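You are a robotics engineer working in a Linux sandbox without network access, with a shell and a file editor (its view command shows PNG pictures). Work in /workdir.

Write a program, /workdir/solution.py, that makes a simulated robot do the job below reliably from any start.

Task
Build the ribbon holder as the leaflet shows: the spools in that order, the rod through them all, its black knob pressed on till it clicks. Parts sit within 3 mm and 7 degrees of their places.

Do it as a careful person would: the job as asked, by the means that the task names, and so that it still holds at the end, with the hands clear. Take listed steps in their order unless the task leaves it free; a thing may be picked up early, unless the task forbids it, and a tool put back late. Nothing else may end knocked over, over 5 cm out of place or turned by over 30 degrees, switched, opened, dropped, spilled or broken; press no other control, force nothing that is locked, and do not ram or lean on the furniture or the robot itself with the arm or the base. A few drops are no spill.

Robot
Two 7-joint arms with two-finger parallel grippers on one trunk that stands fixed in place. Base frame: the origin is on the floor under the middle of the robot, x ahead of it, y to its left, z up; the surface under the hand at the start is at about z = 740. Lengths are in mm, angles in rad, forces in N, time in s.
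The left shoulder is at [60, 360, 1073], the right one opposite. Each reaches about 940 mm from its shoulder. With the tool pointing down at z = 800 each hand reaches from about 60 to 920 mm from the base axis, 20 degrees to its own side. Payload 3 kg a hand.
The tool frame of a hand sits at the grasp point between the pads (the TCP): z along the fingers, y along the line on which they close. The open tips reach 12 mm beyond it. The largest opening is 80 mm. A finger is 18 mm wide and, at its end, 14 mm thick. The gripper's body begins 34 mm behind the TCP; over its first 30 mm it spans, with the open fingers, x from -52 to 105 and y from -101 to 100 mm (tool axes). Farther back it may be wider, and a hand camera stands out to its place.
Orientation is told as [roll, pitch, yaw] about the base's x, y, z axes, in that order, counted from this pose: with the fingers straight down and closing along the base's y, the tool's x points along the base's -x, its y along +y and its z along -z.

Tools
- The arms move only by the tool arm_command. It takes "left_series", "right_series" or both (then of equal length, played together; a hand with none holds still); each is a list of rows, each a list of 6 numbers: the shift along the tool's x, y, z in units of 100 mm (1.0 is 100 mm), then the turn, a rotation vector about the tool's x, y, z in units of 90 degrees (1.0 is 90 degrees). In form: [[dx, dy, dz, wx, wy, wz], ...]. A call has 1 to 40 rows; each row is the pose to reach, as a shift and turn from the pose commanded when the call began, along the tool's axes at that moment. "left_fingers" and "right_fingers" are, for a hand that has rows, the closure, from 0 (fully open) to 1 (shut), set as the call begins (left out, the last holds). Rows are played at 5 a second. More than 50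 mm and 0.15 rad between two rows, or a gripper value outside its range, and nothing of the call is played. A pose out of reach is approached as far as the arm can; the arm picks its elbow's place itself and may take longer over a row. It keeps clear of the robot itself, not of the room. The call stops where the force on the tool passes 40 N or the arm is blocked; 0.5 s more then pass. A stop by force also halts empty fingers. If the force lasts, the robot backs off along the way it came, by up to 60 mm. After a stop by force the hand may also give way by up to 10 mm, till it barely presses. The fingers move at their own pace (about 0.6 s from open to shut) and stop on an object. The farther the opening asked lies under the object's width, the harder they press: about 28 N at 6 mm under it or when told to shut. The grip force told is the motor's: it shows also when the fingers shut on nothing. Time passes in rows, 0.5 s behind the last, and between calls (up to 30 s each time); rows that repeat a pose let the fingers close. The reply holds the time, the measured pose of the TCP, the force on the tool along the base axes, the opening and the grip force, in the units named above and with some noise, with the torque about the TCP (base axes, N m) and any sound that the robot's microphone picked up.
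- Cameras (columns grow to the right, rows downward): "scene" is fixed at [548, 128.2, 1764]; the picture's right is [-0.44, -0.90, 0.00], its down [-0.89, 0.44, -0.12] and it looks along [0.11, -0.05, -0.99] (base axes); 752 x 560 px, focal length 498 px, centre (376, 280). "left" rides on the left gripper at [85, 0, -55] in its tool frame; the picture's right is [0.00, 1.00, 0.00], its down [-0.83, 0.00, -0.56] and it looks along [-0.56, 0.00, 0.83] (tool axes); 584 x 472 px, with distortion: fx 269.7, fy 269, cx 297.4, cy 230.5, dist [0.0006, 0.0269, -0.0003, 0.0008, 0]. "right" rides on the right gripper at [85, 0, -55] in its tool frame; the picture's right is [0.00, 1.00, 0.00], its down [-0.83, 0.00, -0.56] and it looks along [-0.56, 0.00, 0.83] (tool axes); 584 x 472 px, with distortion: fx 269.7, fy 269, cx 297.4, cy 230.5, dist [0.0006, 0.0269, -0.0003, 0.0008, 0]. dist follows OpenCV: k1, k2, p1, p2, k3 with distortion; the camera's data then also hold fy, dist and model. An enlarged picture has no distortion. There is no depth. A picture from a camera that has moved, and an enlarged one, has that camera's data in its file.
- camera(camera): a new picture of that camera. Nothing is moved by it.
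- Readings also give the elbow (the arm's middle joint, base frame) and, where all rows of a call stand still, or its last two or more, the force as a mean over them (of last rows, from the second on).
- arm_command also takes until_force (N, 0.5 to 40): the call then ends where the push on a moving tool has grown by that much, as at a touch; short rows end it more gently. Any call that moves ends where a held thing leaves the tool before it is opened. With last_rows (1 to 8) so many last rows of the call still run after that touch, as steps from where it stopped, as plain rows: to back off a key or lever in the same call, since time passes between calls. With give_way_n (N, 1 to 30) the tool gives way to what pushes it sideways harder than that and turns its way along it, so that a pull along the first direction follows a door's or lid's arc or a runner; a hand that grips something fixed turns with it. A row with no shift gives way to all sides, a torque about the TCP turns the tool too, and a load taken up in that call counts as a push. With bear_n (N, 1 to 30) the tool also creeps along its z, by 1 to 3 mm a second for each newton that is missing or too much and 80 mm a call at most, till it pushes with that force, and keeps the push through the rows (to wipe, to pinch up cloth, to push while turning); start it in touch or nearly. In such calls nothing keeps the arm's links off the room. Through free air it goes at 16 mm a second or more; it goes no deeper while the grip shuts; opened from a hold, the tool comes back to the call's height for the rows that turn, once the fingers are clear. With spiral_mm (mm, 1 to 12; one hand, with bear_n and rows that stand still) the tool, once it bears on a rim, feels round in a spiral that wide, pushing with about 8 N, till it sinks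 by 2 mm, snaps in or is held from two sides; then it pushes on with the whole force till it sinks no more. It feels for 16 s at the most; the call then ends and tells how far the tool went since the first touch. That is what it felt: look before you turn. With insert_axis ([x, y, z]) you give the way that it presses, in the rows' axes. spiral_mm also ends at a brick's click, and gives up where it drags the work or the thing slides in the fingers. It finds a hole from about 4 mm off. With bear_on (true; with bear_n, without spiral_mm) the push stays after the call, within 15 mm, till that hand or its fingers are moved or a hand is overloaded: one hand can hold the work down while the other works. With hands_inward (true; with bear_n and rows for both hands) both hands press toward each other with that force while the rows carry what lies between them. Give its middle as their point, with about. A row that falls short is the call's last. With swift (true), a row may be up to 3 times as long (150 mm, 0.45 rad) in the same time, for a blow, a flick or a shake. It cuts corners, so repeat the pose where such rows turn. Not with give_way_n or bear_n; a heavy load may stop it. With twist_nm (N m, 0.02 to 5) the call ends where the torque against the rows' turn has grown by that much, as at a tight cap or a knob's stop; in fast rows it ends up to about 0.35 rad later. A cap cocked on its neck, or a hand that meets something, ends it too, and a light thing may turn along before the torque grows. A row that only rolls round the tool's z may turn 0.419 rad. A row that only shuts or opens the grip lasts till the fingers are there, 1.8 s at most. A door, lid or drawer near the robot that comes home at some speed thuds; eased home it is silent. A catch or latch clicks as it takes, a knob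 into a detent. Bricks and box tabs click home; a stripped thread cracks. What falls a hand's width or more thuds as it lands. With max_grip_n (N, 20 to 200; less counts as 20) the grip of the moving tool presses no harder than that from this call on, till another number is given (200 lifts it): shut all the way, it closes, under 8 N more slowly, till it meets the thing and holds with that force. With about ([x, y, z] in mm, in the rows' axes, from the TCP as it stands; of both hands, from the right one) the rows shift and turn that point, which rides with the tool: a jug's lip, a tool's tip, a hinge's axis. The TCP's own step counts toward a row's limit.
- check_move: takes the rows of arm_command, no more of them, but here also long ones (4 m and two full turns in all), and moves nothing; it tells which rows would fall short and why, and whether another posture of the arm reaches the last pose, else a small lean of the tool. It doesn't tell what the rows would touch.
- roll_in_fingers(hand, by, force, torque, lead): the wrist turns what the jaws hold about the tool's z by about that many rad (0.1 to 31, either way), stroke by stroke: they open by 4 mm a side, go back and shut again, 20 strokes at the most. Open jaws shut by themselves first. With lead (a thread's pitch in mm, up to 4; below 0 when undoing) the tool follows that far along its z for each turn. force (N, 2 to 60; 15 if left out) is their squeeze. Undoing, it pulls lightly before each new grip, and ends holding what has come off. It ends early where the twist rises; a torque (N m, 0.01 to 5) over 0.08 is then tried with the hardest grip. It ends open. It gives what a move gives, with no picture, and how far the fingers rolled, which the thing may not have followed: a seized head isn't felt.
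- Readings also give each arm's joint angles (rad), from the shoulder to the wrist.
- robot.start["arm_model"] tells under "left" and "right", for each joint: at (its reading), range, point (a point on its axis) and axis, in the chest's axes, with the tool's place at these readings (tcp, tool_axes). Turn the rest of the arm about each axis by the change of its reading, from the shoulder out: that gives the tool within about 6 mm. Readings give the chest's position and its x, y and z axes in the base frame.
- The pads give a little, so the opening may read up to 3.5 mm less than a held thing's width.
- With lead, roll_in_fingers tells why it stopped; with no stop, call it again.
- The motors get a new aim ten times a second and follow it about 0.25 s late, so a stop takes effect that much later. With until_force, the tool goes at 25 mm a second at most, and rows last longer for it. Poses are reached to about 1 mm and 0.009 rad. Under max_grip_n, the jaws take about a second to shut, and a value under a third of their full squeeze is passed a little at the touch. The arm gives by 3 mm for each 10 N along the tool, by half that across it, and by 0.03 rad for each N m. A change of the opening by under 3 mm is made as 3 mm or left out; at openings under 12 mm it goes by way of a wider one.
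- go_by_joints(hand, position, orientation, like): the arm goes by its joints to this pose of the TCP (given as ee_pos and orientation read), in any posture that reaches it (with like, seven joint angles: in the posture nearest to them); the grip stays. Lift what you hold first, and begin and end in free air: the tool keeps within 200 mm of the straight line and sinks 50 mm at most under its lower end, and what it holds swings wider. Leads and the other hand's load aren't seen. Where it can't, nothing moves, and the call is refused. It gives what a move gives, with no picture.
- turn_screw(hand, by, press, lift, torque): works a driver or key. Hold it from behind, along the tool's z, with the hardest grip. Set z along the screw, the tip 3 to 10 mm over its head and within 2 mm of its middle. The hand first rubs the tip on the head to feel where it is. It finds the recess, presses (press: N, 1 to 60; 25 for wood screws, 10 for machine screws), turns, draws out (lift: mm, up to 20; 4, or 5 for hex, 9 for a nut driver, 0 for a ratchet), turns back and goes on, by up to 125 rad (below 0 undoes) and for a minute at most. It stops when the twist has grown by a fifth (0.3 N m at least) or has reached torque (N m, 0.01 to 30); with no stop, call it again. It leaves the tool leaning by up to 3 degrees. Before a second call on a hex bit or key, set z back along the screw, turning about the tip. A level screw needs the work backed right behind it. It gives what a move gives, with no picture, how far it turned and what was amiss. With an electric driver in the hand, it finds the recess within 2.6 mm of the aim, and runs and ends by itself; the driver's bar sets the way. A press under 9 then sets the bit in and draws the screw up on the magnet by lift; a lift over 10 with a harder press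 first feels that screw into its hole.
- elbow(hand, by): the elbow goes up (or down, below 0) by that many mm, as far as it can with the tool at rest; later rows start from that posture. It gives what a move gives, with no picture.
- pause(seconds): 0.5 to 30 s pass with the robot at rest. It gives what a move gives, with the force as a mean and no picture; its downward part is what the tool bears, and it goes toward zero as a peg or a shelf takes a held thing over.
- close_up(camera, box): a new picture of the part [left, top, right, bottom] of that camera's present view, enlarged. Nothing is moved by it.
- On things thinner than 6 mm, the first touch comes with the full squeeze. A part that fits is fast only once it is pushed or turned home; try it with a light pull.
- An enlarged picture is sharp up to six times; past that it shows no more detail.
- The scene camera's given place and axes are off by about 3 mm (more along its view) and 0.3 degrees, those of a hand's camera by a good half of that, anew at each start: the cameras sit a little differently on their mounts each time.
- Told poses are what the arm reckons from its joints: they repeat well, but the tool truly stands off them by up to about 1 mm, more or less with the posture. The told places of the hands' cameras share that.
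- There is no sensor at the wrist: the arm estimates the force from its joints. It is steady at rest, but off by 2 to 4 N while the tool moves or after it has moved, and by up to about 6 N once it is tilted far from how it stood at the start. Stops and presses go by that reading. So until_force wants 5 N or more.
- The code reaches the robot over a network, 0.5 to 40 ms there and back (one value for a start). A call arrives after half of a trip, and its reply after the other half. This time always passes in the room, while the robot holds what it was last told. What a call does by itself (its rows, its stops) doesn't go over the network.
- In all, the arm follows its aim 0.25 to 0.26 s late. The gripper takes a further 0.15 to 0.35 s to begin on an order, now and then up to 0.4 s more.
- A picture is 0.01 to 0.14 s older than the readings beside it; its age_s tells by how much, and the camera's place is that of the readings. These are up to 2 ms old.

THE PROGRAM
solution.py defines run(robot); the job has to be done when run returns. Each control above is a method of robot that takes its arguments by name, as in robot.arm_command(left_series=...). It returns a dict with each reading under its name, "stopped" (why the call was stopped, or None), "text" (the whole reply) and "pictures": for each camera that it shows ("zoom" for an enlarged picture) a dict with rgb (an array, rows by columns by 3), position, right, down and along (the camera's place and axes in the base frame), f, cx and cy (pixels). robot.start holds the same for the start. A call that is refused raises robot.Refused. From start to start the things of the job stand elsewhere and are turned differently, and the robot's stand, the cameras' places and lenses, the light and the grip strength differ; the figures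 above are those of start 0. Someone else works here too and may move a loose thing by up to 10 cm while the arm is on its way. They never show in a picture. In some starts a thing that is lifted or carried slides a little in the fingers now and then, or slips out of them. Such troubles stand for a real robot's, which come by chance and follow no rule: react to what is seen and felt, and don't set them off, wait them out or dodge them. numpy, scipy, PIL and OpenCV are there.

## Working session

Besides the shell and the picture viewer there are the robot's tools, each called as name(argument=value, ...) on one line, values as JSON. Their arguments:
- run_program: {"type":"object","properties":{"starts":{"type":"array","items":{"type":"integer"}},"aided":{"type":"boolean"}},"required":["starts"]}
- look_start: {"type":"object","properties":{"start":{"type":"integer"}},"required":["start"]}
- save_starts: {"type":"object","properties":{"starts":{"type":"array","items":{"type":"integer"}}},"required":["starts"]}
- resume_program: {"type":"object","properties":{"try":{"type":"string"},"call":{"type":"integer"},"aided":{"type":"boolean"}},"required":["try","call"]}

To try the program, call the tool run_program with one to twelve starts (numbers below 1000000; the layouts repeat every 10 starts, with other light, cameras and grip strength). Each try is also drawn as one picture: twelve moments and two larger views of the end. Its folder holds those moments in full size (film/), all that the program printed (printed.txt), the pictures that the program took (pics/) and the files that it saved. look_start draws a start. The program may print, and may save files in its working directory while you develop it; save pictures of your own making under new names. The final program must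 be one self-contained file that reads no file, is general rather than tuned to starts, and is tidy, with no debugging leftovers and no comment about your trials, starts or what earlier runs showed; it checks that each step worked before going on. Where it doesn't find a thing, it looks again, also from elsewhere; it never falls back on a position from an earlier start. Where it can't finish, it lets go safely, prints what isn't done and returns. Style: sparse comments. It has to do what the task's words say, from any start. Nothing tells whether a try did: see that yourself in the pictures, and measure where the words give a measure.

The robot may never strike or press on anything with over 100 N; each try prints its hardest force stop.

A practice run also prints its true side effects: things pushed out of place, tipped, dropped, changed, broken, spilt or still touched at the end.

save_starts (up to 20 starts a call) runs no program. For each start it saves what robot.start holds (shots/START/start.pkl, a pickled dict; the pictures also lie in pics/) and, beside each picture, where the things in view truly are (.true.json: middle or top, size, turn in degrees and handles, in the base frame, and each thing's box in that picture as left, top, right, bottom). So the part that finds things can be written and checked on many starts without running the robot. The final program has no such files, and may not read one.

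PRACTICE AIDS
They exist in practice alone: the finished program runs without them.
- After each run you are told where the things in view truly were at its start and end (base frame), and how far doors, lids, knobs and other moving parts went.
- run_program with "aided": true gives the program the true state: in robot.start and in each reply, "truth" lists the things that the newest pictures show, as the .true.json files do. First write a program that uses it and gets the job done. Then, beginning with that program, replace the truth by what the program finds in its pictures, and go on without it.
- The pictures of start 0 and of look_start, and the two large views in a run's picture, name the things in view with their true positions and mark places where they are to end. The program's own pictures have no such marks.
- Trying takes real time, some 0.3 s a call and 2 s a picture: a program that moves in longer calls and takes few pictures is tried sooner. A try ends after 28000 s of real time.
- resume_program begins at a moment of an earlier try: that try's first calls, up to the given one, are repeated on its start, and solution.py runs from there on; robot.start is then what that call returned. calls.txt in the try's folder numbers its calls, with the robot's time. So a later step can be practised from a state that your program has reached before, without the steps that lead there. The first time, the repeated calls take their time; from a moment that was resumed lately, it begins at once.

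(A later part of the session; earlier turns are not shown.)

```bash
cd /workdir && ls dev dev/src && wc -l dev/src/*.py && cat dev/build.sh dev/hooks.py && cat dev/src/10_geometry.py
```

```text
dev:
build.sh
dbg.py
exp_lib.py
hooks.py
lg.sh
mont.py
only_rod.py
rect.py
resid.py
resume.sh
setup.py
spy.py
src
src_bak_1623
sub.py

dev/src:
10_geometry.py
20_vision.py
25_search.py
30_arm.py
35_bench.py
40_plan.py
45_site.py
50_handle.py
60_job.py
   267 dev/src/10_geometry.py
   205 dev/src/20_vision.py
   136 dev/src/25_search.py
   231 dev/src/30_arm.py
   241 dev/src/35_bench.py
   224 dev/src/40_plan.py
   138 dev/src/45_site.py
   295 dev/src/50_handle.py
   378 dev/src/60_job.py
  2115 total
#!/bin/bash
# build.sh [final | extra.py]
cd /workdir
if [ "$1" = final ]; then cat dev/src/*.py > solution.py; else cat dev/src/*.py dev/hooks.py $1 > solution.py; fi
python3 -m py_compile solution.py && wc -l solution.py


# ================= dev hooks
import pickle as _pk, time as _tm, traceback as _tb, io as _io
np.set_printoptions(precision=1, suppress=True, linewidth=200)
_L = open('log.txt', 'w', buffering=1); _S = {'n': 0, 'k': 0, 'depth': 0, 'b': None, 't0': _tm.time()}
def _log(*a): print('%3d' % _S['n'], ' ' * _S['depth'], *a, file=_L)
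def _pp(T): return '%s y%.1f t%.1f' % (T[:3, 3], wrap(heading(T[:3, 1]) - 90), tilt_of(T))
def _d(a, b):
    return '%s %s' % (a[:3, 3] - b[:3, 3], np.degrees(rotvec(a @ inv(b))))
_call = Rig.call
LIMIT = 4200
def _c(self, name, **a):
    if _tm.time() - _S['t0'] > LIMIT: raise KeyboardInterrupt
    r = _call(self, name, **a); _S['n'] += 1
    if r.get('stopped'): 'as was asked' in r['stopped'] or _log('STOP', r['stopped'][:90])
    for l in r['text'].split('\n'):
        if 'heard' in l: _log('SOUND', l)
    if name == 'go_by_joints': _log('SWING')
    return r
Rig.call = _c
def _r(self, path):
    try: reply = self.rig.robot.check_move(**{f"{self.side}_series": self.rows(path)}); _S['n'] += 1
    except self.rig.robot.Refused as e: _log('check refused', str(e)[:80]); return False
    ok = not any("fall short" in key for key in reply)
    if not ok: _log('noreach', self.side, len(path), (reply['text'] + '(').split('(')[1][:40])
    return ok
Arm.reaches = _r
_fit = fit
def fit(pieces, prior, views, spread, others=(), *a, **k):
    T, share = _fit(pieces, prior, views, spread, others, *a, **k)
    _S['last'] = (pieces, T, share, views[-1], others, prior); _S['fits'] = _S.get('fits', [])[-15:] + [_S['last']]
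    return T, share
def _shot(tag):
    pieces, T, share, view, others, prior = _S['last']
    if _S.get('view') is not view:
        _S['view'] = view; _S['im'] = (255 * (view.rgb[..., ::-1] / 255) ** .7).astype(np.uint8).copy()
    im = _S['im']
    for j, (shape, m) in enumerate(pieces):
        P, N, o = shape.contour(apply(inv(T @ m), view.eye)); P = apply(T @ m, P)
        if len(P):
            k = view.sees(P, list(others) + [(s, T @ mm) for i, (s, mm) in enumerate(pieces) if i != j])
            for uv, oo in zip(view.project(P[k]), o[k]):
                cv2.circle(im, (int(uv[0] * 16), int(uv[1] * 16)), 16, (255, 0, 255) if oo else (255, 255, 0), -1, cv2.LINE_AA, 4)
    cv2.imwrite('f%03d.jpg' % _S['n'], im)
    _log(tag, '%.2f' % share, T[:3, 3], 'moved', _d(T, prior))
def _best(tag, T):
    fs = [f for f in _S['fits'] if f[3] is _S['last'][3] and f[0][0][0] is _S['last'][0][0][0]]
    k = min(range(len(fs)), key=lambda k: gap(fs[k][1], T)[0] + gap(fs[k][1], T)[1])
    _S['last'] = fs[k][:5] + (fs[0][5],); _shot(tag + ('#%d' % k if k else ''))
def _wrap(cls, name, before=None, after=None):
    f = getattr(cls, name)
    def g(self, *a, **k):
        if before: before(self, *a, **k)
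        _S['depth'] += bool(before)
        try: r = f(self, *a, **k)
        except Trouble as e:
            if not getattr(e, 'told', 0): _log('TROUBLE in', name, e); e.told = 1
            raise
        finally: _S['depth'] -= bool(before)
        if after: after(self, r, *a, **k)
        return r
    setattr(cls, name, g)
def _nm(a): return ' '.join(getattr(x, 'name', None) or getattr(x, 'side', '') for x in a)
def _state(self, tag):
    b = self.bench
    st = dict(parts=[(p.T, p.built, p.place) for p in b.boards + b.parts], top=b.top, clutter=b.clutter, ground=b.ground, site=self.site, cradles=b.cradles, seen=b.seen,
              arms=[(a.mount, a.white) for a in self.rig.arms], scene=(self.rig.scene_T, self.rig.scene_white),
              start={k: v for k, v in _S['start'].items() if k != 'truth'})
    import gzip
    if not any(a.load for a in self.rig.arms):
        with gzip.open('st%03d.pkl' % _S['n'], 'wb', compresslevel=1) as f: _pk.dump(st, f)
for _n in ('lay_base', 'lower', 'thread_rod', 'press_knob', 'clear_hands'):
    if hasattr(Builder, _n):
        _wrap(Builder, _n, lambda s, *a, _n=_n, **k: (_log('==', _n, _nm(a), 'wall %d' % (_tm.time() - _S['t0'])), _state(s, _n)))
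for _n in ('restage', 'drag', 'search', 'put_away', 'dump', 'shove_aside'):
    _wrap(Handler, _n, lambda s, *a, _n=_n, **k: _log(_n, _nm(a)))
_wrap(Builder, 'gather', lambda s: _log('gather'))
_wrap(Arm, 'touch', None, lambda s, r, *a: a[2] and _log('touch', s.side, '%.1f' % r))
_wrap(Handler, 'pick', None, lambda s, arm, p, t: _log('picked', p.name, arm.side, 'c%.1f' % arm.load.cost, _pp(arm.load.source @ arm.load.grasp), '->', _pp(arm.load.goal @ arm.load.grasp), 'w%.1f' % arm.opening))
def _ex(s, r, p, view):
    _S['last'] = (alone(p.shape), r[0], r[1], view, s.things(p), p.T); _shot('look ' + p.kind)
_wrap(Bench, 'examine', None, _ex)
_wrap(Arm, 'bear', None, lambda s, r, path, *a, **k: k or _log('stroke', _pp(path[0]), _pp(path[-1]), 'end', _d(s.T, path[-1])))
_wrap(Rig, 'squeeze', None, lambda s, r, f: _log('squeeze', f, s.left.T[:3, 3], s.right.T[:3, 3], s.left.read('wrist_force'), s.right.read('wrist_force')))
def attempt(action, *arguments):
    try: action(*arguments)
    except Trouble as why:
        if not getattr(why, 'told', 0): _log('TROUBLE', why)
        return False
    except Exception:
        _log('CRASH', _tb.format_exc()[-600:]); print('CRASH'); return False
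    return True
_wrap(Handler, 'see_grip', None, lambda s, r, arm, v: _best('grip', arm.T @ inv(arm.load.grasp)))
_wrap(Builder, 'see_base', None, lambda s, r, *a, **k: (_best('base', s.bench.base.T) if r else _log('HIDDEN'), _S['pts'] < 130 and _log('points', _S['pts'])))
_wrap(Builder, 'seated', None, lambda s, r, p, *a: _shot('check %s %s' % (p.kind, r)))
_wrap(Bench, 'find', None, lambda s, r, p, *a, **k: _log('find', p.name, r and p.T[:3, 3], r and p.T[:3, 2 if p.shape.drums else 0]))
_wrap(Arm, 'feel', None, lambda s, r, T, *a: _log('feel', s.side, 'hit' if r['stopped'] else 'free', 'short', s.T[:3, 3] - T[:3, 3], 'F', np.array(r[s.side + '_wrist_force'])))
_wrap(Arm, 'worm', lambda s, *a: _S.update(w=s.T), lambda s, r, *a: _log('worm', _d(s.T, _S['w']), 'F', s.read('wrist_force')))
_wrap(Builder, 'prepare', None, lambda s, r: _log('mounts', [_d(a.mount, MOUNT) for a in s.rig.arms]))
RESUME = None
_run = run
def run(robot):
    _S['start'] = dict(robot.start)
    if RESUME:
        import gzip, base64
        st = _pk.loads(gzip.decompress(base64.b64decode(RESUME[0]))); _S['start'] = st['start']; _S['n'] = RESUME[1]
        init = Rig.__init__
        def ini(self, robot):
            class R: start = st['start']
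            init(self, R); self.robot = robot; self.reply.update(robot.start)
        Rig.__init__ = ini
        def prep(self):
            b = self.bench
            for p, (T, built, place) in zip(b.boards + b.parts, st['parts']): p.T, p.built, p.place = T, built, place
            b.top, b.clutter, b.ground, self.site = st['top'], st['clutter'], st['ground'], st['site']
            b.cradles, b.seen = st.get('cradles'), st.get('seen', st['top'].copy())
            for a, (m, w) in zip(self.rig.arms, st['arms']): a.mount, a.white = m, w
            self.rig.scene_T, self.rig.scene_white = st['scene']
            b.base.built = b.base.built or RESUME[1] > 30 and self.site is not None and gap(self.site, b.base.T)[0] < 8
        Builder.prepare = prep
    try: _run(robot)
    except KeyboardInterrupt: print('DEV STOP')
    except Exception:
        _log(_tb.format_exc()[-500:]); print(_tb.format_exc()[-200:])
    _log('END wall %d' % (_tm.time() - _S['t0']))
_P = open('postures.txt', 'w', buffering=1)
def _rec(self, r, name, **a):
    if name in ('arm_command', 'go_by_joints'):
        for arm in self.arms:
            if arm.side + '_series' in a or a.get('hand') == arm.side:
                print(_S['n'], arm.outward, *np.round(np.r_[arm.T[:3].ravel(), arm.joints, arm.read('elbow')], 4).tolist(), file=_P)
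_wrap(Rig, 'call', None, _rec)
_ins = in_sight
def in_sight(*a):
    _S['pts'] = _ins(*a); return _S['pts']
"""Builds the ribbon holder: base, end panels, spools, rod, knob and top rail."""
from contextlib import suppress

import cv2
import numpy as np
from scipy import ndimage, optimize
from scipy.spatial.transform import Rotation

TABLE = 740.0
X, Y, Z = np.eye(3)
DOWN = np.diag([-1.0, 1.0, -1.0])


class Trouble(Exception):
    """A step did not work and may be tried anew."""


class OutOfReach(Trouble):
    """An arm fell short without touching anything."""


class NoGrip(Trouble):
    """A part cannot be taken as it lies."""


def attempt(action, *arguments):
    try:
        action(*arguments)
    except Exception as why:
        print(f"{type(why).__name__}: {why}")
        return False
    return True


# ---------------------------------------------------------------- poses

def norm(v):
    return np.linalg.norm(v, axis=-1)


def unit(v):
    v = np.asarray(v, float)
    return v / np.maximum(norm(v), 1e-9)[..., None]


def shift(x=0.0, y=0.0, z=0.0):
    T = np.eye(4)
    T[:3, 3] = x, y, z
    return T


def turn(axis, degrees):
    T = np.eye(4)
    T[:3, :3] = Rotation.from_rotvec(np.radians(degrees) * np.asarray(axis, float)).as_matrix()
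    return T


def pose(position, axes):
    T = shift(*position)
    T[:3, :3] = axes[:3, :3]
    return T


def inv(T):
    return np.linalg.inv(T)


def apply(T, points):
    return np.asarray(points, float) @ np.swapaxes(T[..., :3, :3], -1, -2) + (
        T[..., None, :3, 3] if T.ndim > 2 else T[:3, 3])


def rotvec(R):
    return Rotation.from_matrix(R[..., :3, :3]).as_rotvec()


def angle(a, b):
    return np.degrees(np.arccos(np.clip(np.sum(unit(a) * unit(b), -1), -1, 1)))


def heading(v):
    return np.degrees(np.arctan2(v[..., 1], v[..., 0]))


def wrap(degrees):
    return (degrees + 180) % 360 - 180


def between(a, b, t):
    return pose(a[:3, 3] + t * (b[:3, 3] - a[:3, 3]), turn(rotvec(b @ inv(a)), np.degrees(t)) @ a)


def gap(a, b):
    """Distance and angle between two poses."""
    return norm(a[:3, 3] - b[:3, 3]), np.degrees(norm(rotvec(a @ inv(b))))


def tool(yaw=0.0, tilt=0.0):
    """Fingers down, then tilted about the closing line; above 0 the camera's side goes up."""
    return turn(Z, yaw) @ pose((0, 0, 0), DOWN) @ turn(Y, tilt)


def aligned(T, own, to):
    """T turned about its origin the shortest way, so that its direction `own` becomes `to`."""
    v = T[:3, :3] @ own
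    return pose(T[:3, 3], turn(unit(np.cross(v, to)), angle(v, to)) @ T)


# ---------------------------------------------------------------- shapes

class Shape:
    """Boxes and drums (about z), with the edges that a camera sees on them."""

    def __init__(self, *colours):
        self.colours = colours
        self.boxes, self.drums, self.rims, self.sides = [], [], [], []
        self.points, self.tangents = np.zeros((0, 3)), np.zeros((0, 3))

    def line(self, a, b):
        a, b = np.array(a, float), np.array(b, float)
        n = max(2, int(norm(b - a) / 3))
        t = (np.arange(n)[:, None] + 1) / (n + 1)
        self.points = np.vstack([self.points, a + t * (b - a)])
        self.tangents = np.vstack([self.tangents, np.tile(unit(b - a), (n, 1))])
        return self

    def frame(self, x, half_x, half_y, z):
        c = [(x + i * half_x, j * half_y, z) for i, j in ((1, 1), (-1, 1), (-1, -1), (1, -1))]
        for k in range(4):
            self.line(c[k - 1], c[k])
        return self

    def solid(self, lo, hi):
        self.boxes.append((np.array(lo, float), np.array(hi, float)))
        return self

    def box(self, x, half_x, half_y, half_z):
        self.solid((x - half_x, -half_y, -half_z), (x + half_x, half_y, half_z))
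        half_x, half_y, half_z = half_x - BEVEL, half_y - BEVEL, half_z - BEVEL
        for i in (-1, 1):
            self.frame(x, half_x, half_y, i * half_z)
            for j in (-1, 1):
                self.line((x + i * half_x, j * half_y, -half_z), (x + i * half_x, j * half_y, half_z))
        return self

    def mortise(self, x, half_x, half_y, z, chamfer):
        self.frame(x, half_x + chamfer, half_y + chamfer, z)
        return self.frame(x, half_x, half_y, z - np.sign(z) * chamfer)

    def ring(self, x, radius, z):
        a = np.linspace(0, 2 * np.pi, int(3 * radius) + 6, endpoint=False)
        out = np.stack([np.cos(a), np.sin(a), 0 * a], -1)
        self.points = np.vstack([self.points, out * radius + (x, 0, z)])
        self.tangents = np.vstack([self.tangents, np.cross(Z, out)])
        return self

    def drum(self, radius, z0, z1, round0=0.0, round1=0.0):
        self.drums.append((radius, z0 + round0 * (round0 > 1), z1 - round1 * (round1 > 1)))
        self.sides.append((radius, z0 + round0, z1 - round1))
        for z, fillet, way in ((z0, round0, -1), (z1, round1, 1)):
            if fillet:
                self.rims.append((radius - fillet, z - way * fillet, fillet, way))
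            for a in np.radians((25, 55, 90) if fillet > 1 else ()):
                ends = sorted(((z0 + z1) / 2, z - way * fillet * (1 - np.sin(a))))
                self.drums.append((radius - fillet * (1 - np.cos(a)), *ends))
        return self

    def hulls(self):
        """The corners of each convex piece."""
        a = np.linspace(0, 2 * np.pi, 16, endpoint=False)
        out = [np.array([(x, y, z) for x in (lo[0], hi[0]) for y in (lo[1], hi[1]) for z in (lo[2], hi[2])])
               for lo, hi in self.boxes]
        return out + [np.vstack([np.stack([r * np.cos(a), r * np.sin(a), 0 * a + z], -1) for z in ends])
                      for r, *ends in self.drums]

    def corners(self):
        return np.vstack(self.hulls())

    def middle(self):
        return (self.corners().min(0) + self.corners().max(0)) / 2

    def hit(self, eye, rays):
        """How far each unit ray runs before it meets the shape."""
        best = np.full(len(rays), np.inf)
        rays = np.where(np.abs(rays) < 1e-9, 1e-9, rays)
        spans = []
        for lo, hi in self.boxes:
            a, b = (lo - eye) / rays, (hi - eye) / rays
            spans.append((np.minimum(a, b).max(1), np.maximum(a, b).min(1)))
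        for radius, z0, z1 in self.drums:
            flat = np.sum(rays[:, :2] ** 2, 1)
            middle = -(rays[:, :2] @ eye[..., :2].T if eye.ndim == 1 else np.sum(rays * eye * (X + Y), 1)) / flat
            square = middle ** 2 - (np.sum(eye[..., :2] ** 2, -1) - radius ** 2) / flat
            half = np.where(square > 0, np.sqrt(np.abs(square)), -1)
            a, b = (z0 - eye[..., 2]) / rays[:, 2], (z1 - eye[..., 2]) / rays[:, 2]
            spans.append((np.maximum(middle - half, np.minimum(a, b)), np.minimum(middle + half, np.maximum(a, b))))
        for enter, leave in spans:
            best = np.where((enter < leave) & (enter > 0), np.minimum(best, enter), best)
        return best

    def contour(self, eye):
        """Edge points seen from `eye`, their normals, and which of them lie on the outline."""
        P = [self.points]
        N = [unit(np.cross(self.tangents, self.points - eye))]
        for radius, z, fillet, way in self.rims:
            a = np.linspace(0, 2 * np.pi, int(3 * radius) + 14, endpoint=False)
            out = np.stack([np.cos(a), np.sin(a), 0 * a], -1)
            p = out * radius + z * Z
            n = unit(np.cross(np.cross(Z, out), p - eye))
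            n *= np.sign(np.sum(n * out, 1) + 1e-9)[:, None]
            keep = (n[:, 2] * way > 0) | (fillet < 1)
            P.append((p + fillet * np.where((n[:, 2] * way > 0)[:, None], n, (out + way * Z) * 0.7))[keep])
            N.append(n[keep])
        for radius, z0, z1 in self.sides:
            if norm(eye[:2]) > radius:
                z = np.linspace(z0, z1, int((z1 - z0) / 2.5) + 3)[1:-1, None]
                for s in (-1, 1):
                    a = np.arctan2(eye[1], eye[0]) + s * np.arccos(radius / norm(eye[:2]))
                    out = np.array([np.cos(a), np.sin(a), 0])
                    P.append(out * radius + z * Z)
                    N.append(np.tile(out, (len(z), 1)))
        P, N = np.vstack(P), np.vstack(N)
        seen = self.hit(eye, unit(P - eye)) > norm(P - eye) - 2.5
        P, N = P[seen], N[seen]
        ahead, behind = (np.isinf(self.hit(eye, unit(P + s * N - eye))) for s in (1.0, -1.0))
        return P, np.where((behind & ~ahead)[:, None], -N, N), ahead ^ behind


BEVEL = 0.1
PITCH, SLOT, AXIS = 29.0, 83.5, 27.0
SPOOL_COLOURS = ("red", "yellow", "green", "blue", "pink")


def make_shapes():
    base = Shape("wood", "yellow").box(0, 104, 46, 11).line((-100, -32, 11), (100, -32, 11))
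    for k in range(-2, 3):
        base.mortise(k * PITCH, 11.5, 18, 11, 1.2)
    panel = Shape("white").box(-7, 39, 24, 6).box(39, 7, 10.2, 6)
    rail = Shape("wood").box(0, 100, 17, 6)
    for s in (-1, 1):
        base.mortise(s * SLOT, 6.1, 24.1, 11, 1.1)
        panel.ring(-18, 5.9, 6 * s).ring(-18, 4.4, 4.5 * s)
        for side in (-6, 6):
            rail.mortise(s * SLOT, 6.4, 10.4, side, 1.5)
    shapes = {"base": base, "panel": panel, "rail": rail,
              "rod": Shape("rod").drum(11, -9, 9, 4.0, 0.6).drum(4, 9, 202, 0, 1.5),
              "knob": Shape("black").drum(11, -10, 10, 0.6, 4.2).ring(0, 11, 2).ring(0, 5.4, -10).ring(0, 4.2, -9),
              "parts board": Shape("board").box(0, 140, 110, 4), "reel board": Shape("board").box(0, 90, 90, 7.5)}
    for colour in SPOOL_COLOURS:
        spool = Shape(colour).drum(25, -11, -9.4, 0.5, 0.5).drum(25, 9.4, 11, 0.5, 0.5).drum(24, -9.4, 9.4)
        for s in (-11, 11):
            spool.ring(0, 13.5, s).ring(0, 8.2, s)
        shapes[colour] = spool
    return shapes


SHAPES = make_shapes()


def hand_shape(opening):
    hand = Shape().solid((-21, -102, -112), (21, 102, -34)).solid((-53, -17, -82), (-27, 17, -44))
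    hand.drums.append((48, -290, -110))
    for s in (-1, 1):
        for x, y0, y1, z0, z1 in ((10, -0.7, 16, -7, 13), (11, 7, 22, -15, -5), (12, 10, 27, -34, -14)):
            y = sorted((s * (opening / 2 + y0), s * (opening / 2 + y1)))
            hand.solid((-x, y[0], z0), (x, y[1], z1))
    return hand
```

```bash
cd /workdir && cat dev/src/30_arm.py dev/src/35_bench.py
```

```text
# ---------------------------------------------------------------- the robot

UPPER_ARM, FOREARM, ELBOW_SET, WRIST_SET, HAND = 316.0, 384.0, 82.5, 88.0, 207.0


def spin(axis, radians):
    return Rotation.from_rotvec(np.multiply.outer(radians, axis)).as_matrix()


class Arm:
    def __init__(self, rig, side):
        self.rig, self.side = rig, side
        self.outward = 1 if side == "left" else -1
        model = rig.reply["arm_model"][side]
        self.signs = np.where(np.arange(7) % 2, 1, -self.outward)
        self.limits = np.sort(np.array(model["range"]) * self.signs[:, None], 1)
        self.shoulder = np.array(rig.reply["chest position"]) + model["point"][0]
        self.home = shift(390, 430 * self.outward, 1000) @ tool()
        self.mount, self.white = MOUNT, None
        self.load = None

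    def read(self, name):
        return np.array(self.rig.reply[f"{self.side}_{name}"], float)

    @property
    def T(self):
        return pose(self.read("ee_pos"), Rotation.from_euler("xyz", self.read("orientation")).as_matrix() @ DOWN)

    @property
    def joints(self):
        return self.read("joint angles") * self.signs

    @property
    def opening(self):
        return float(self.read("gripper_width"))

    def blockers(self):
        """The hand and the links, as far as they hide things from cameras."""
        T, q = self.T, self.joints[6]
        wrist = apply(T, (WRIST_SET * np.cos(q), -WRIST_SET * np.sin(q), -HAND))
        out = [(hand_shape(self.opening), T)]
        for a, b in ((self.shoulder, self.read("elbow")), (self.read("elbow"), wrist)):
            link = Shape()
            link.drums.append((75, -60, norm(b - a) + 50))
            out.append((link, aligned(shift(*a), Z, b - a)))
        return out

    def forearm(self, poses):
        """For each tool pose: points from the wrist along the forearm, in the postures that the arm may pick."""
        z = poses[..., :3, 2]
        back = poses[..., :3, 3] - HAND * z
        side = unit(np.cross(z, (self.shoulder - back) * (X + Y)))
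        wrists = [back + WRIST_SET * unit(np.cross(side, z) + k * side) for k in (-0.75, 0, 0.75)]
        return np.stack([w + unit(self.shoulder - w) * d for w in wrists for d in range(0, 250, 40)], -2)

    def stretch(self, poses):
        """By how much each tool pose lies beyond the arm's easy reach."""
        z = poses[..., :3, 2]
        wrist = poses[..., :3, 3] - HAND * z - self.shoulder
        return np.maximum(np.hypot(np.sum(wrist * z, -1), norm(np.cross(wrist, z)) - WRIST_SET) - 685, 0)

    def postures(self, poses):
        """For each tool pose: the most comfortable joint angles and their cost (inf: out of reach)."""
        lo, hi = self.limits.T.copy()
        lo[5] = 0.0
        q7 = np.arange(lo[6] + 0.12, hi[6] - 0.1, 0.035)
        x, y, z, p = (poses[:, :3, k] for k in range(4))
        x6 = x[:, None] * np.cos(q7)[:, None] - y[:, None] * np.sin(q7)[:, None]
        y6 = np.cross(z[:, None], x6)
        d = (p - HAND * z - self.shoulder)[:, None] + WRIST_SET * x6
        a, b = np.hypot(UPPER_ARM, ELBOW_SET), np.hypot(FOREARM, ELBOW_SET)
        q4 = np.arctan(ELBOW_SET / UPPER_ARM) + np.arctan(ELBOW_SET / FOREARM) + np.arccos(
            np.clip((norm(d) ** 2 - a * a - b * b) / (2 * a * b), -1, 1))
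        ex = ELBOW_SET * (np.cos(q4) - 1) - UPPER_ARM * np.sin(q4)
        sin5 = -np.sum(d * y6, -1) / ex
        i, j = np.nonzero((norm(d) < a + b - 4) & (np.abs(sin5) < 1))
        cost, joints = np.full(len(poses), np.inf), np.zeros((len(poses), 7))
        if not len(i):
            return cost, joints
        q5 = np.arcsin(sin5[i, j])
        q5, i, j = np.r_[q5, np.sign(q5) * np.pi - q5], np.r_[i, i], np.r_[j, j]
        d, x6, y6, z, q4, ex = d[i, j], x6[i, j], y6[i, j], z[i], q4[i, j], ex[i, j]
        ez = ELBOW_SET * np.sin(q4) + UPPER_ARM * np.cos(q4) + FOREARM
        q6 = (np.arctan2(ex * np.cos(q5), ez) - np.arctan2(np.sum(d * x6, -1), np.sum(d * z, -1))) % (2 * np.pi)
        R = np.stack([x6, y6, z], -1) @ spin(Y, -q6) @ spin(Z, -q5) @ spin(Y, -q4)
        way = np.sign(-R[:, 2, 0] + 1e-9)
        q = np.stack([np.arctan2(way * R[:, 1, 2], way * R[:, 0, 2]), way * np.arccos(np.clip(R[:, 2, 2], -1, 1)),
                      np.arctan2(way * R[:, 2, 1], -way * R[:, 2, 0]), q4, q5, q6, q7[j]], -1)
        level = unit(np.cross(Z, d))
        swing = -self.outward * np.degrees(np.arctan2(np.sum(R[:, :, 1] * np.cross(unit(d), level), -1),
                                                      np.sum(R[:, :, 1] * level, -1)))
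        room = np.minimum(q - lo, hi - q)
        each = (np.sum((np.maximum(0.5 - room, 0) / 0.25) ** 2, -1) + ((swing - 5) / 35) ** 2
                + (np.maximum(norm(d) - 680, 0) / 22) ** 2 + (q5 / 2.5) ** 2)
        each[(room.min(-1) < 0.1) | (swing < -50) | (swing > 65)] = np.inf
        order = np.argsort(-each)
        cost[i[order]], joints[i[order]] = each[order], q[order]
        return cost, joints

    def rows(self, path):
        local = inv(self.T) @ np.array(path)
        turns, last = rotvec(local), np.zeros(3)
        for k, v in enumerate(turns):
            last = turns[k] = min((v + n * 2 * np.pi * unit(v) for n in (0, -1, 1)), key=lambda w: norm(w - last))
        return np.hstack([local[:, :3, 3] / 100, turns / (np.pi / 2)]).tolist()

    def reaches(self, path):
        try:
            reply = self.rig.robot.check_move(**{f"{self.side}_series": self.rows(path)})
        except self.rig.robot.Refused:
            return False
        return not any("fall short" in key for key in reply)

    def command(self, path, opening=None, **options):
        options[f"{self.side}_series"] = self.rows(path)
        if opening is not None:
            options[f"{self.side}_fingers"] = float(np.clip(1 - opening / 80, 0, 1))
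        return self.rig.call("arm_command", **options)

    def steps(self, waypoints, pace):
        path, last = [], self.T
        for T in waypoints:
            distance, turned = gap(last, T)
            n = int(max(1, np.ceil(distance / pace), np.ceil(turned / 7.5)))
            path += [between(last, T, (k + 1) / n) for k in range(n)]
            last = T
        return path

    def move(self, *waypoints, opening=None, pace=35.0):
        """Through free air; any stop or shortfall is trouble."""
        path = self.steps(waypoints, pace)
        while path:
            count = len(path) if len(path) <= 40 else 30
            turned = np.cumsum([gap(a, b)[1] for a, b in zip([self.T] + path, path[:count])])
            count = int(np.sum(turned < 165))
            end, reply = path[count - 1], self.command(path[:count], opening)
            if not reply["stopped"] and 3 < gap(self.T, end)[0] < 25:
                reply = self.command(self.steps([end], pace))
            if reply["stopped"]:
                raise Trouble(f"the {self.side} arm stopped on its way: {reply['stopped']}")
            if gap(self.T, end)[0] > 8 or gap(self.T, end)[1] > 5:
                raise OutOfReach(f"the {self.side} arm fell short")
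            path, opening = path[count:], None

    def settle(self, T):
        """Moves to T, and takes out what the arm leaves over."""
        for _ in range(3):
            distance, turned = gap(self.T, T)
            if distance < 0.3 and turned < 0.15:
                break
            self.move(T, pace=20)

    def feel(self, T, force=8.0, pace=5.0):
        """Goes straight toward T until it meets something, and eases off there."""
        way = unit((T - self.T)[:3, 3])
        reply = self.command(self.steps([T], max(pace, gap(self.T, T)[0] / 39)), until_force=force)
        if "blocked" in (reply["stopped"] or ""):
            raise Trouble(f"the {self.side} arm was blocked")
        if not reply["stopped"] and (T - self.T)[:3, 3] @ way > 2.5:
            self.command([self.T @ inv(T) @ self.T])
        return reply

    def touch(self, T, way, beyond, force=6.0, pace=5.0):
        """Feels along `way` for something expected at T; gives how far short of T it was met."""
        for _ in range(3):
            self.feel(shift(*way * beyond) @ T, force, pace)
            if (T - self.T)[:3, 3] @ way < 3:
                break
        return (T - self.T)[:3, 3] @ way

    def bear(self, path, way, force, **options):
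        """Follows a path while it presses along `way`."""
        return self.command(path, bear_n=force, insert_axis=(way @ self.T[:3, :3]).tolist(), **options)

    def worm(self, way, force, width=3.0):
        """Presses the held part along `way`, feeling round for its seat."""
        return self.bear([self.T] * 5, way, force, spiral_mm=width)

    def grip(self, opening):
        if self.command([self.T], opening)["stopped"]:
            self.command([self.T], opening)

    def swing(self, T, joints):
        angles = Rotation.from_matrix(T[:3, :3] @ DOWN).as_euler("xyz")
        reply = self.rig.call("go_by_joints", hand=self.side, position=T[:3, 3].tolist(),
                              orientation=angles.tolist(), like=(joints * self.signs).tolist())
        if reply["stopped"]:
            raise Trouble(f"the {self.side} arm stopped on its way: {reply['stopped']}")


class Rig:
    """The two arms and the three cameras."""

    def __init__(self, robot):
        self.robot, self.reply, self.sounds = robot, dict(robot.start), ""
        self.left, self.right = self.arms = [Arm(self, "left"), Arm(self, "right")]
        self.lenses = dict(robot.start["pictures"])
        self.scene_T, self.scene_white = camera_pose(self.lenses["scene"]), None

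    def call(self, name, **arguments):
        try:
            reply = getattr(self.robot, name)(**arguments)
        except self.robot.Refused as why:
            raise Trouble(f"{name} was refused: {why}")
        self.reply.update(reply)
        self.sounds += str(reply.get("heard", ""))
        return reply

    def squeeze(self, force):
        """Both hands press toward each other."""
        still = [[0.0] * 6] * 12
        self.call("arm_command", left_series=still, right_series=still, bear_n=force, hands_inward=True)

    def other(self, arm):
        return self.left if arm is self.right else self.right

    def view(self, arm=None, points=None):
        """A picture from an arm's camera, or the scene's; enlarged on `points` if given."""
        camera = arm.side if arm else "scene"
        T, white = (arm.T @ arm.mount, arm.white) if arm else (self.scene_T, self.scene_white)
        blockers = self.left.blockers() + self.right.blockers()
        if points is None:
            return View(self.call("camera", camera=camera)["pictures"][camera], T, white, blockers)
        size = np.array(self.lenses[camera]["rgb"].shape[1::-1])
        uv = np.clip(View(self.lenses[camera], T, white).project(points), 0, size)
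        half = size / 2 * np.clip(np.max(np.ptp(uv, axis=0) / size), 1 / 6, 1)
        middle = np.clip((uv.min(0) + uv.max(0)) / 2, half, size - half)
        box = np.round(np.r_[middle - half, middle + half]).astype(int).tolist()
        return View(self.call("close_up", camera=camera, box=box)["pictures"]["zoom"], T, white, blockers)


# ---------------------------------------------------------------- what lies where

CRADLES = Shape().solid((-8, -8, 19), (1, 8, 30)).solid((-8, -8, 163), (1, 8, 174))
UNSEEN = 40.0


class Part:
    def __init__(self, name, kind, place=None):
        self.name, self.kind, self.shape = name, kind, SHAPES[kind]
        self.place = place
        self.T, self.built = None, False
        self.inspected, self.dropped_at, self.misses = None, None, []

    def corners(self, T=None):
        return apply(self.T if T is None else T, self.shape.corners())

    def surroundings(self, margin):
        corners = self.shape.corners()
        return apply(self.T, corners + margin * np.sign(corners))

    def middle(self, T=None):
        return apply(self.T if T is None else T, self.shape.middle())


class Bench:
    """The parts, the boards and all else on the table."""

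    def __init__(self, rig):
        self.rig = rig
        self.base = Part("base", "base")
        self.panels = [Part(f"{which} panel", "panel") for which in ("first", "second")]
        self.spools = [Part(f"{colour} spool", colour) for colour in SPOOL_COLOURS]
        self.rod = Part("rod", "rod", shift(98.5, 0, AXIS) @ LYING)
        self.knob = Part("knob", "knob", shift(-100.5, 0, AXIS) @ LYING)
        self.rail = Part("top rail", "rail", shift(0, 0, 83))
        self.boards = [Part(kind, kind) for kind in ("parts board", "reel board")]
        self.parts = [self.base, *self.panels, *self.spools, self.rod, self.knob, self.rail]
        self.top = self.seen = self.clutter = self.ground = self.cradles = None

    def held(self):
        return [arm.load.part for arm in self.rig.arms if arm.load]

    def loose(self):
        return [p for p in self.parts[1:] if not p.built and p not in self.held()]

    def mounted(self):
        return [p for p in self.parts[1:] if p.built]

    def things(self, *without):
        return [(p.shape, p.T) for p in self.parts if p.T is not None and p not in [*self.held(), *without]]

    def heights(self, *without):
        """The height map; what no picture has shown counts as covered."""
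        return raised(np.maximum(self.ground, TABLE + UNSEEN * (self.top & ~self.seen)), self.things(*without))

    def on_top_of(self, part):
        top = raised(0 * self.ground, [(part.shape, part.T)])
        return [p for p in self.loose() if p.T is not None and p.middle()[2] > part.middle()[2] + 4
                and np.sum(cv2.erode(top, disc(2))[cells(underside(p.shape, p.T))] > 0) > 5]

    def set_base(self, T):
        self.base.T = T
        for part in self.mounted():
            part.T = T @ part.place

    def map_table(self, view):
        self.top, self.seen, self.clutter = read_table(view)
        self.ground = self.clutter

    def map_boards(self):
        self.ground = raised(self.clutter, [(board.shape, board.T) for board in self.boards if board.T is not None])
        if self.cradles is not None:
            self.ground = raised(self.ground, [(CRADLES, self.boards[0].T @ self.cradles)])

    def map_cradles(self):
        board = self.boards[0]
        if board.T is not None and self.rod.T is not None:
            flat = aligned(self.rod.T, Z, self.rod.T[:3, 2] * (X + Y))
            self.cradles = inv(board.T) @ aligned(flat, X, Z)
            self.map_boards()

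    def rest(self, part, T):
        """T at the height and slant that the things under the part give it."""
        heights = raised(self.ground, self.things(part))
        corners = part.corners(T)
        level = np.median(heights[cells((corners + part.middle(T)) / 2)])
        if part.kind in ("panel", "rail") or part is self.rod and abs(level - TABLE - 8) > 3:
            return rested(part.shape, T, ndimage.grey_erosion(heights, 2))
        if part is self.base or part in self.boards:
            level = TABLE
        elif part is self.rod:
            level = TABLE + 13
        elif part in self.spools and abs(T[2, 2]) < 0.5 and abs(level - TABLE - 15) < 3:
            level -= 9
        return shift(z=level - corners[:, 2].min()) @ T

    def measure(self, part, view, prior, reach=8.0):
        """Fits a part that lies loose; gives its pose and how well the picture bears that out."""
        others = [] if part in self.boards else self.things(part)
        if part is self.base:
            others = self.things(part, *self.mounted()) + [(p.shape, prior @ p.place) for p in self.mounted()]
        near = view.eye[2] < 1400

        def fitted(T, depth, slant, span):
            T, share = fit(alone(part.shape), T, [view], np.array([8, 8, depth, slant, slant, 12]), others, span)
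            return T, share * min(1.0, filled(view, part.shape, T, others) / 0.6)

        T = self.rest(part, prior)
        slant = 3.0 if near and np.abs(T[2, :3]).max() < 0.9995 else 0.2
        T, share = fitted(self.rest(part, fitted(T, 1, slant, reach)[0]), 1, slant, 4)
        best = T if near and part not in self.boards else self.rest(part, T), share
        if share < 0.8 and part not in self.boards + [self.knob]:
            for start in (T, prior):
                T, share = fitted(start, 12 if near else 2, 15, reach)
                if part.corners(T)[:, 2].min() > TABLE - 4:
                    best = max(best, (T, share - 0.1), key=lambda b: b[1])
        return best

    def examine(self, part, view):
        """Like `measure`, but weighs the poses that a rod or a knob is easily taken for."""
        if part is self.rod:
            poses = [part.T @ shift(z=d) for d in range(-30, 31, 10)] + [part.T @ shift(z=193) @ turn(X, 180)]
            return max((self.measure(part, view, T) for T in poses), key=lambda b: b[1])
        return self.examine_knob(view) if part is self.knob else self.measure(part, view, part.T, 11)

    def examine_knob(self, view):
        """Tries each attitude on each surface near by, and takes the one whose edges are sharpest."""
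        knob, others, found = self.knob, self.things(self.knob), []
        middle = dark_spot(view, knob.T[:3, 3], others)
        heights, ray = raised(self.ground, others), middle - view.eye
        levels, counts = np.unique(heights[cells(middle + lattice((-14, -14, 0), (14, 14, 0), 7))].round(),
                                   return_counts=True)
        lying = [(turn(Z, yaw) @ LYING, 0) for yaw in range(0, 360, 30)]
        for level in levels[np.argsort(-counts)[:2]]:
            # the glossy side may mirror the table, so that the dark spot is the top alone
            for T, lift in lying + [(turn(X, flip), lift) for flip in (0, 180) for lift in (0, 5, 10)]:
                z = level - knob.corners(T)[:, 2].min()
                T = pose(view.eye + ray * (z + lift - view.eye[2]) / ray[2] - lift * Z, T)
                for reach in (3 if lift else 8, 2):
                    T, share = fit(alone(knob.shape), T, [view], np.array([8, 8, 0.02, 0.02, 0.02, 15]), others, reach)
                corners = knob.corners(T)
                under = heights[cells((corners + T[:3, 3]) / 2)].max()
                crown = 0.85 * corners[corners[:, 2] > corners[:, 2].max() - 3] + 0.15 * T[:3, 3]
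                black = view.sample(crown[None], view.chance("black", "white")).mean()
                score = crispness(view, knob.shape, T, others) + 0.3 * share + black - 0.15 * (abs(under - level) > 3)
                if T[2, 2] < -0.9:
                    score += 0.2 if shows_hole(view, T) else -0.2
                found.append((score + 0.05 * (T[2, 2] > 0.9), T, share * min(1.0, black / 0.6)))
        return max(found, key=lambda f: f[0])[1:]

    def refine(self, view, part):
        """Measures the boards and the loose parts near one that is to be taken."""
        for other in self.boards + self.loose():
            if other is not part and other.T is not None:
                if norm(apply(other.T, footprint(other)) - part.middle()).min() < 70:
                    T, share = self.measure(other, view, other.T, 5.5)
                    if share > 0.75 and gap(T, other.T)[0] < 9 and gap(T, other.T)[1] < 4:
                        other.T = T
                        self.map_boards()

    def find(self, part, view, arm=None, least=0.5, apart=True):
        """Searches a whole picture for a part, and looks closely at what may be it.

        With `apart`, it is not sought on top of things of its own colour.
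        """
        allowed = self.top & seen_cells(view) & ~morph(self.clutter > TABLE, cv2.MORPH_DILATE, 4)
        alike = [p for p in self.boards + self.parts if p is not part and p.T is not None
                 and (p.shape.colours[0] == part.shape.colours[0] or (part is self.rod and p is self.rail))]
        for other in alike if apart else []:
            allowed &= silhouette(other.shape, other.T, view.eye) == 0
        heights = self.clutter if part in self.boards + [self.base] else raised(self.ground, self.things(part))
        inside = morph(self.top, cv2.MORPH_ERODE, 20) & (reach_of(self.rig.arms) < 1050)
        rough = [T for _, T in guesses(view, part.kind, heights, allowed) if inside[cells(part.middle(T))]]
        best, near = (least, None), 0.6 * np.ptp(part.shape.corners(), axis=0).max()
        for _ in range(3):
            if not rough or best[0] > 0.75:
                break
            here = [norm(part.middle(T) - part.middle(rough[0])) < near for T in rough]
            close = self.close_up(arm, np.vstack([part.corners(T) for T, h in zip(rough, here) if h]))
            for k, T in enumerate(T for T, h in zip(rough, here) if h):
                T, share = self.measure(part, close, T)
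                if part is self.base:
                    T = ruler_in_front(close, T)
                if not any(p.kind == part.kind and same_outline(p, T) for p in alike):
                    best = max(best, (share - 0.02 * k, T), key=lambda b: b[0])
            rough = [T for T, h in zip(rough, here) if not h]
        if best[1] is not None:
            part.T = best[1]
            self.seen |= morph(raised(0 * self.ground, [(part.shape, part.T)]) > 0, cv2.MORPH_DILATE, 40)
        return best[1] is not None

    def close_up(self, arm, points):
        return self.rig.view(arm, np.vstack([points - 10, points + 10]))


def same_outline(part, T):
    """Whether a part at T would cover the same patch of the table as it does now."""
    return norm(part.corners(T)[:, None, :2] - part.corners()[:, :2]).min(1).max() < 6


def reach_of(arms):
    """For each cell: how far it is from the nearest of these arms' shoulders."""
    return np.min([norm(PLANE[..., :2] - arm.shoulder[:2]) for arm in arms], 0)


def footprint(part):
    """Points on the box round a part, in its own frame."""
    corners = part.shape.corners()
    return lattice(corners.min(0), corners.max(0), 16)


def filled(view, shape, T, others):
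    """The share of a part's own colour just inside its outline."""
    P, N, outer = shape.contour(apply(inv(T), view.eye))
    P = apply(T, (P - 2.5 * N)[outer])
    P = P[view.sees(P, others)]
    if len(P) < 8:
        return 0.0
    F = view.colour(view.sample(P[None], view.smooth(1.0)))[0]
    return float(np.mean(np.min([misfit(F, name) for name in shape.colours], 0) < 6))


def dark_spot(view, point, others):
    """The middle of the knob-sized black patch near a point."""
    span = np.arange(-30, 31.0)
    P = point + np.stack(np.meshgrid(span, span, [0]), -1)[:, :, 0] @ aligned(shift(), Z, view.eye - point)[:3, :3].T
    dark = view.sample(P, view.chance("black")) * view.sees(P.reshape(-1, 3), others).reshape(P.shape[:2])
    score = ndimage.gaussian_filter(dark, 7, mode="constant") - norm(P - point) / 300
    return P[np.unravel_index(score.argmax(), score.shape)]


def shows_hole(view, T):
    hole, face = (view.sample(apply(T, Shape().ring(0, radius, -10).points)[None]).mean() for radius in (2, 8))
    return hole < 0.6 * face


def ruler_in_front(view, T):
    strip = np.linspace((-90, -39, 11), (90, -39, 11), 40)[None]
    return max((T, T @ turn(Z, 180)), key=lambda U: view.sample(apply(U, strip), view.chance("yellow")).mean())
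```

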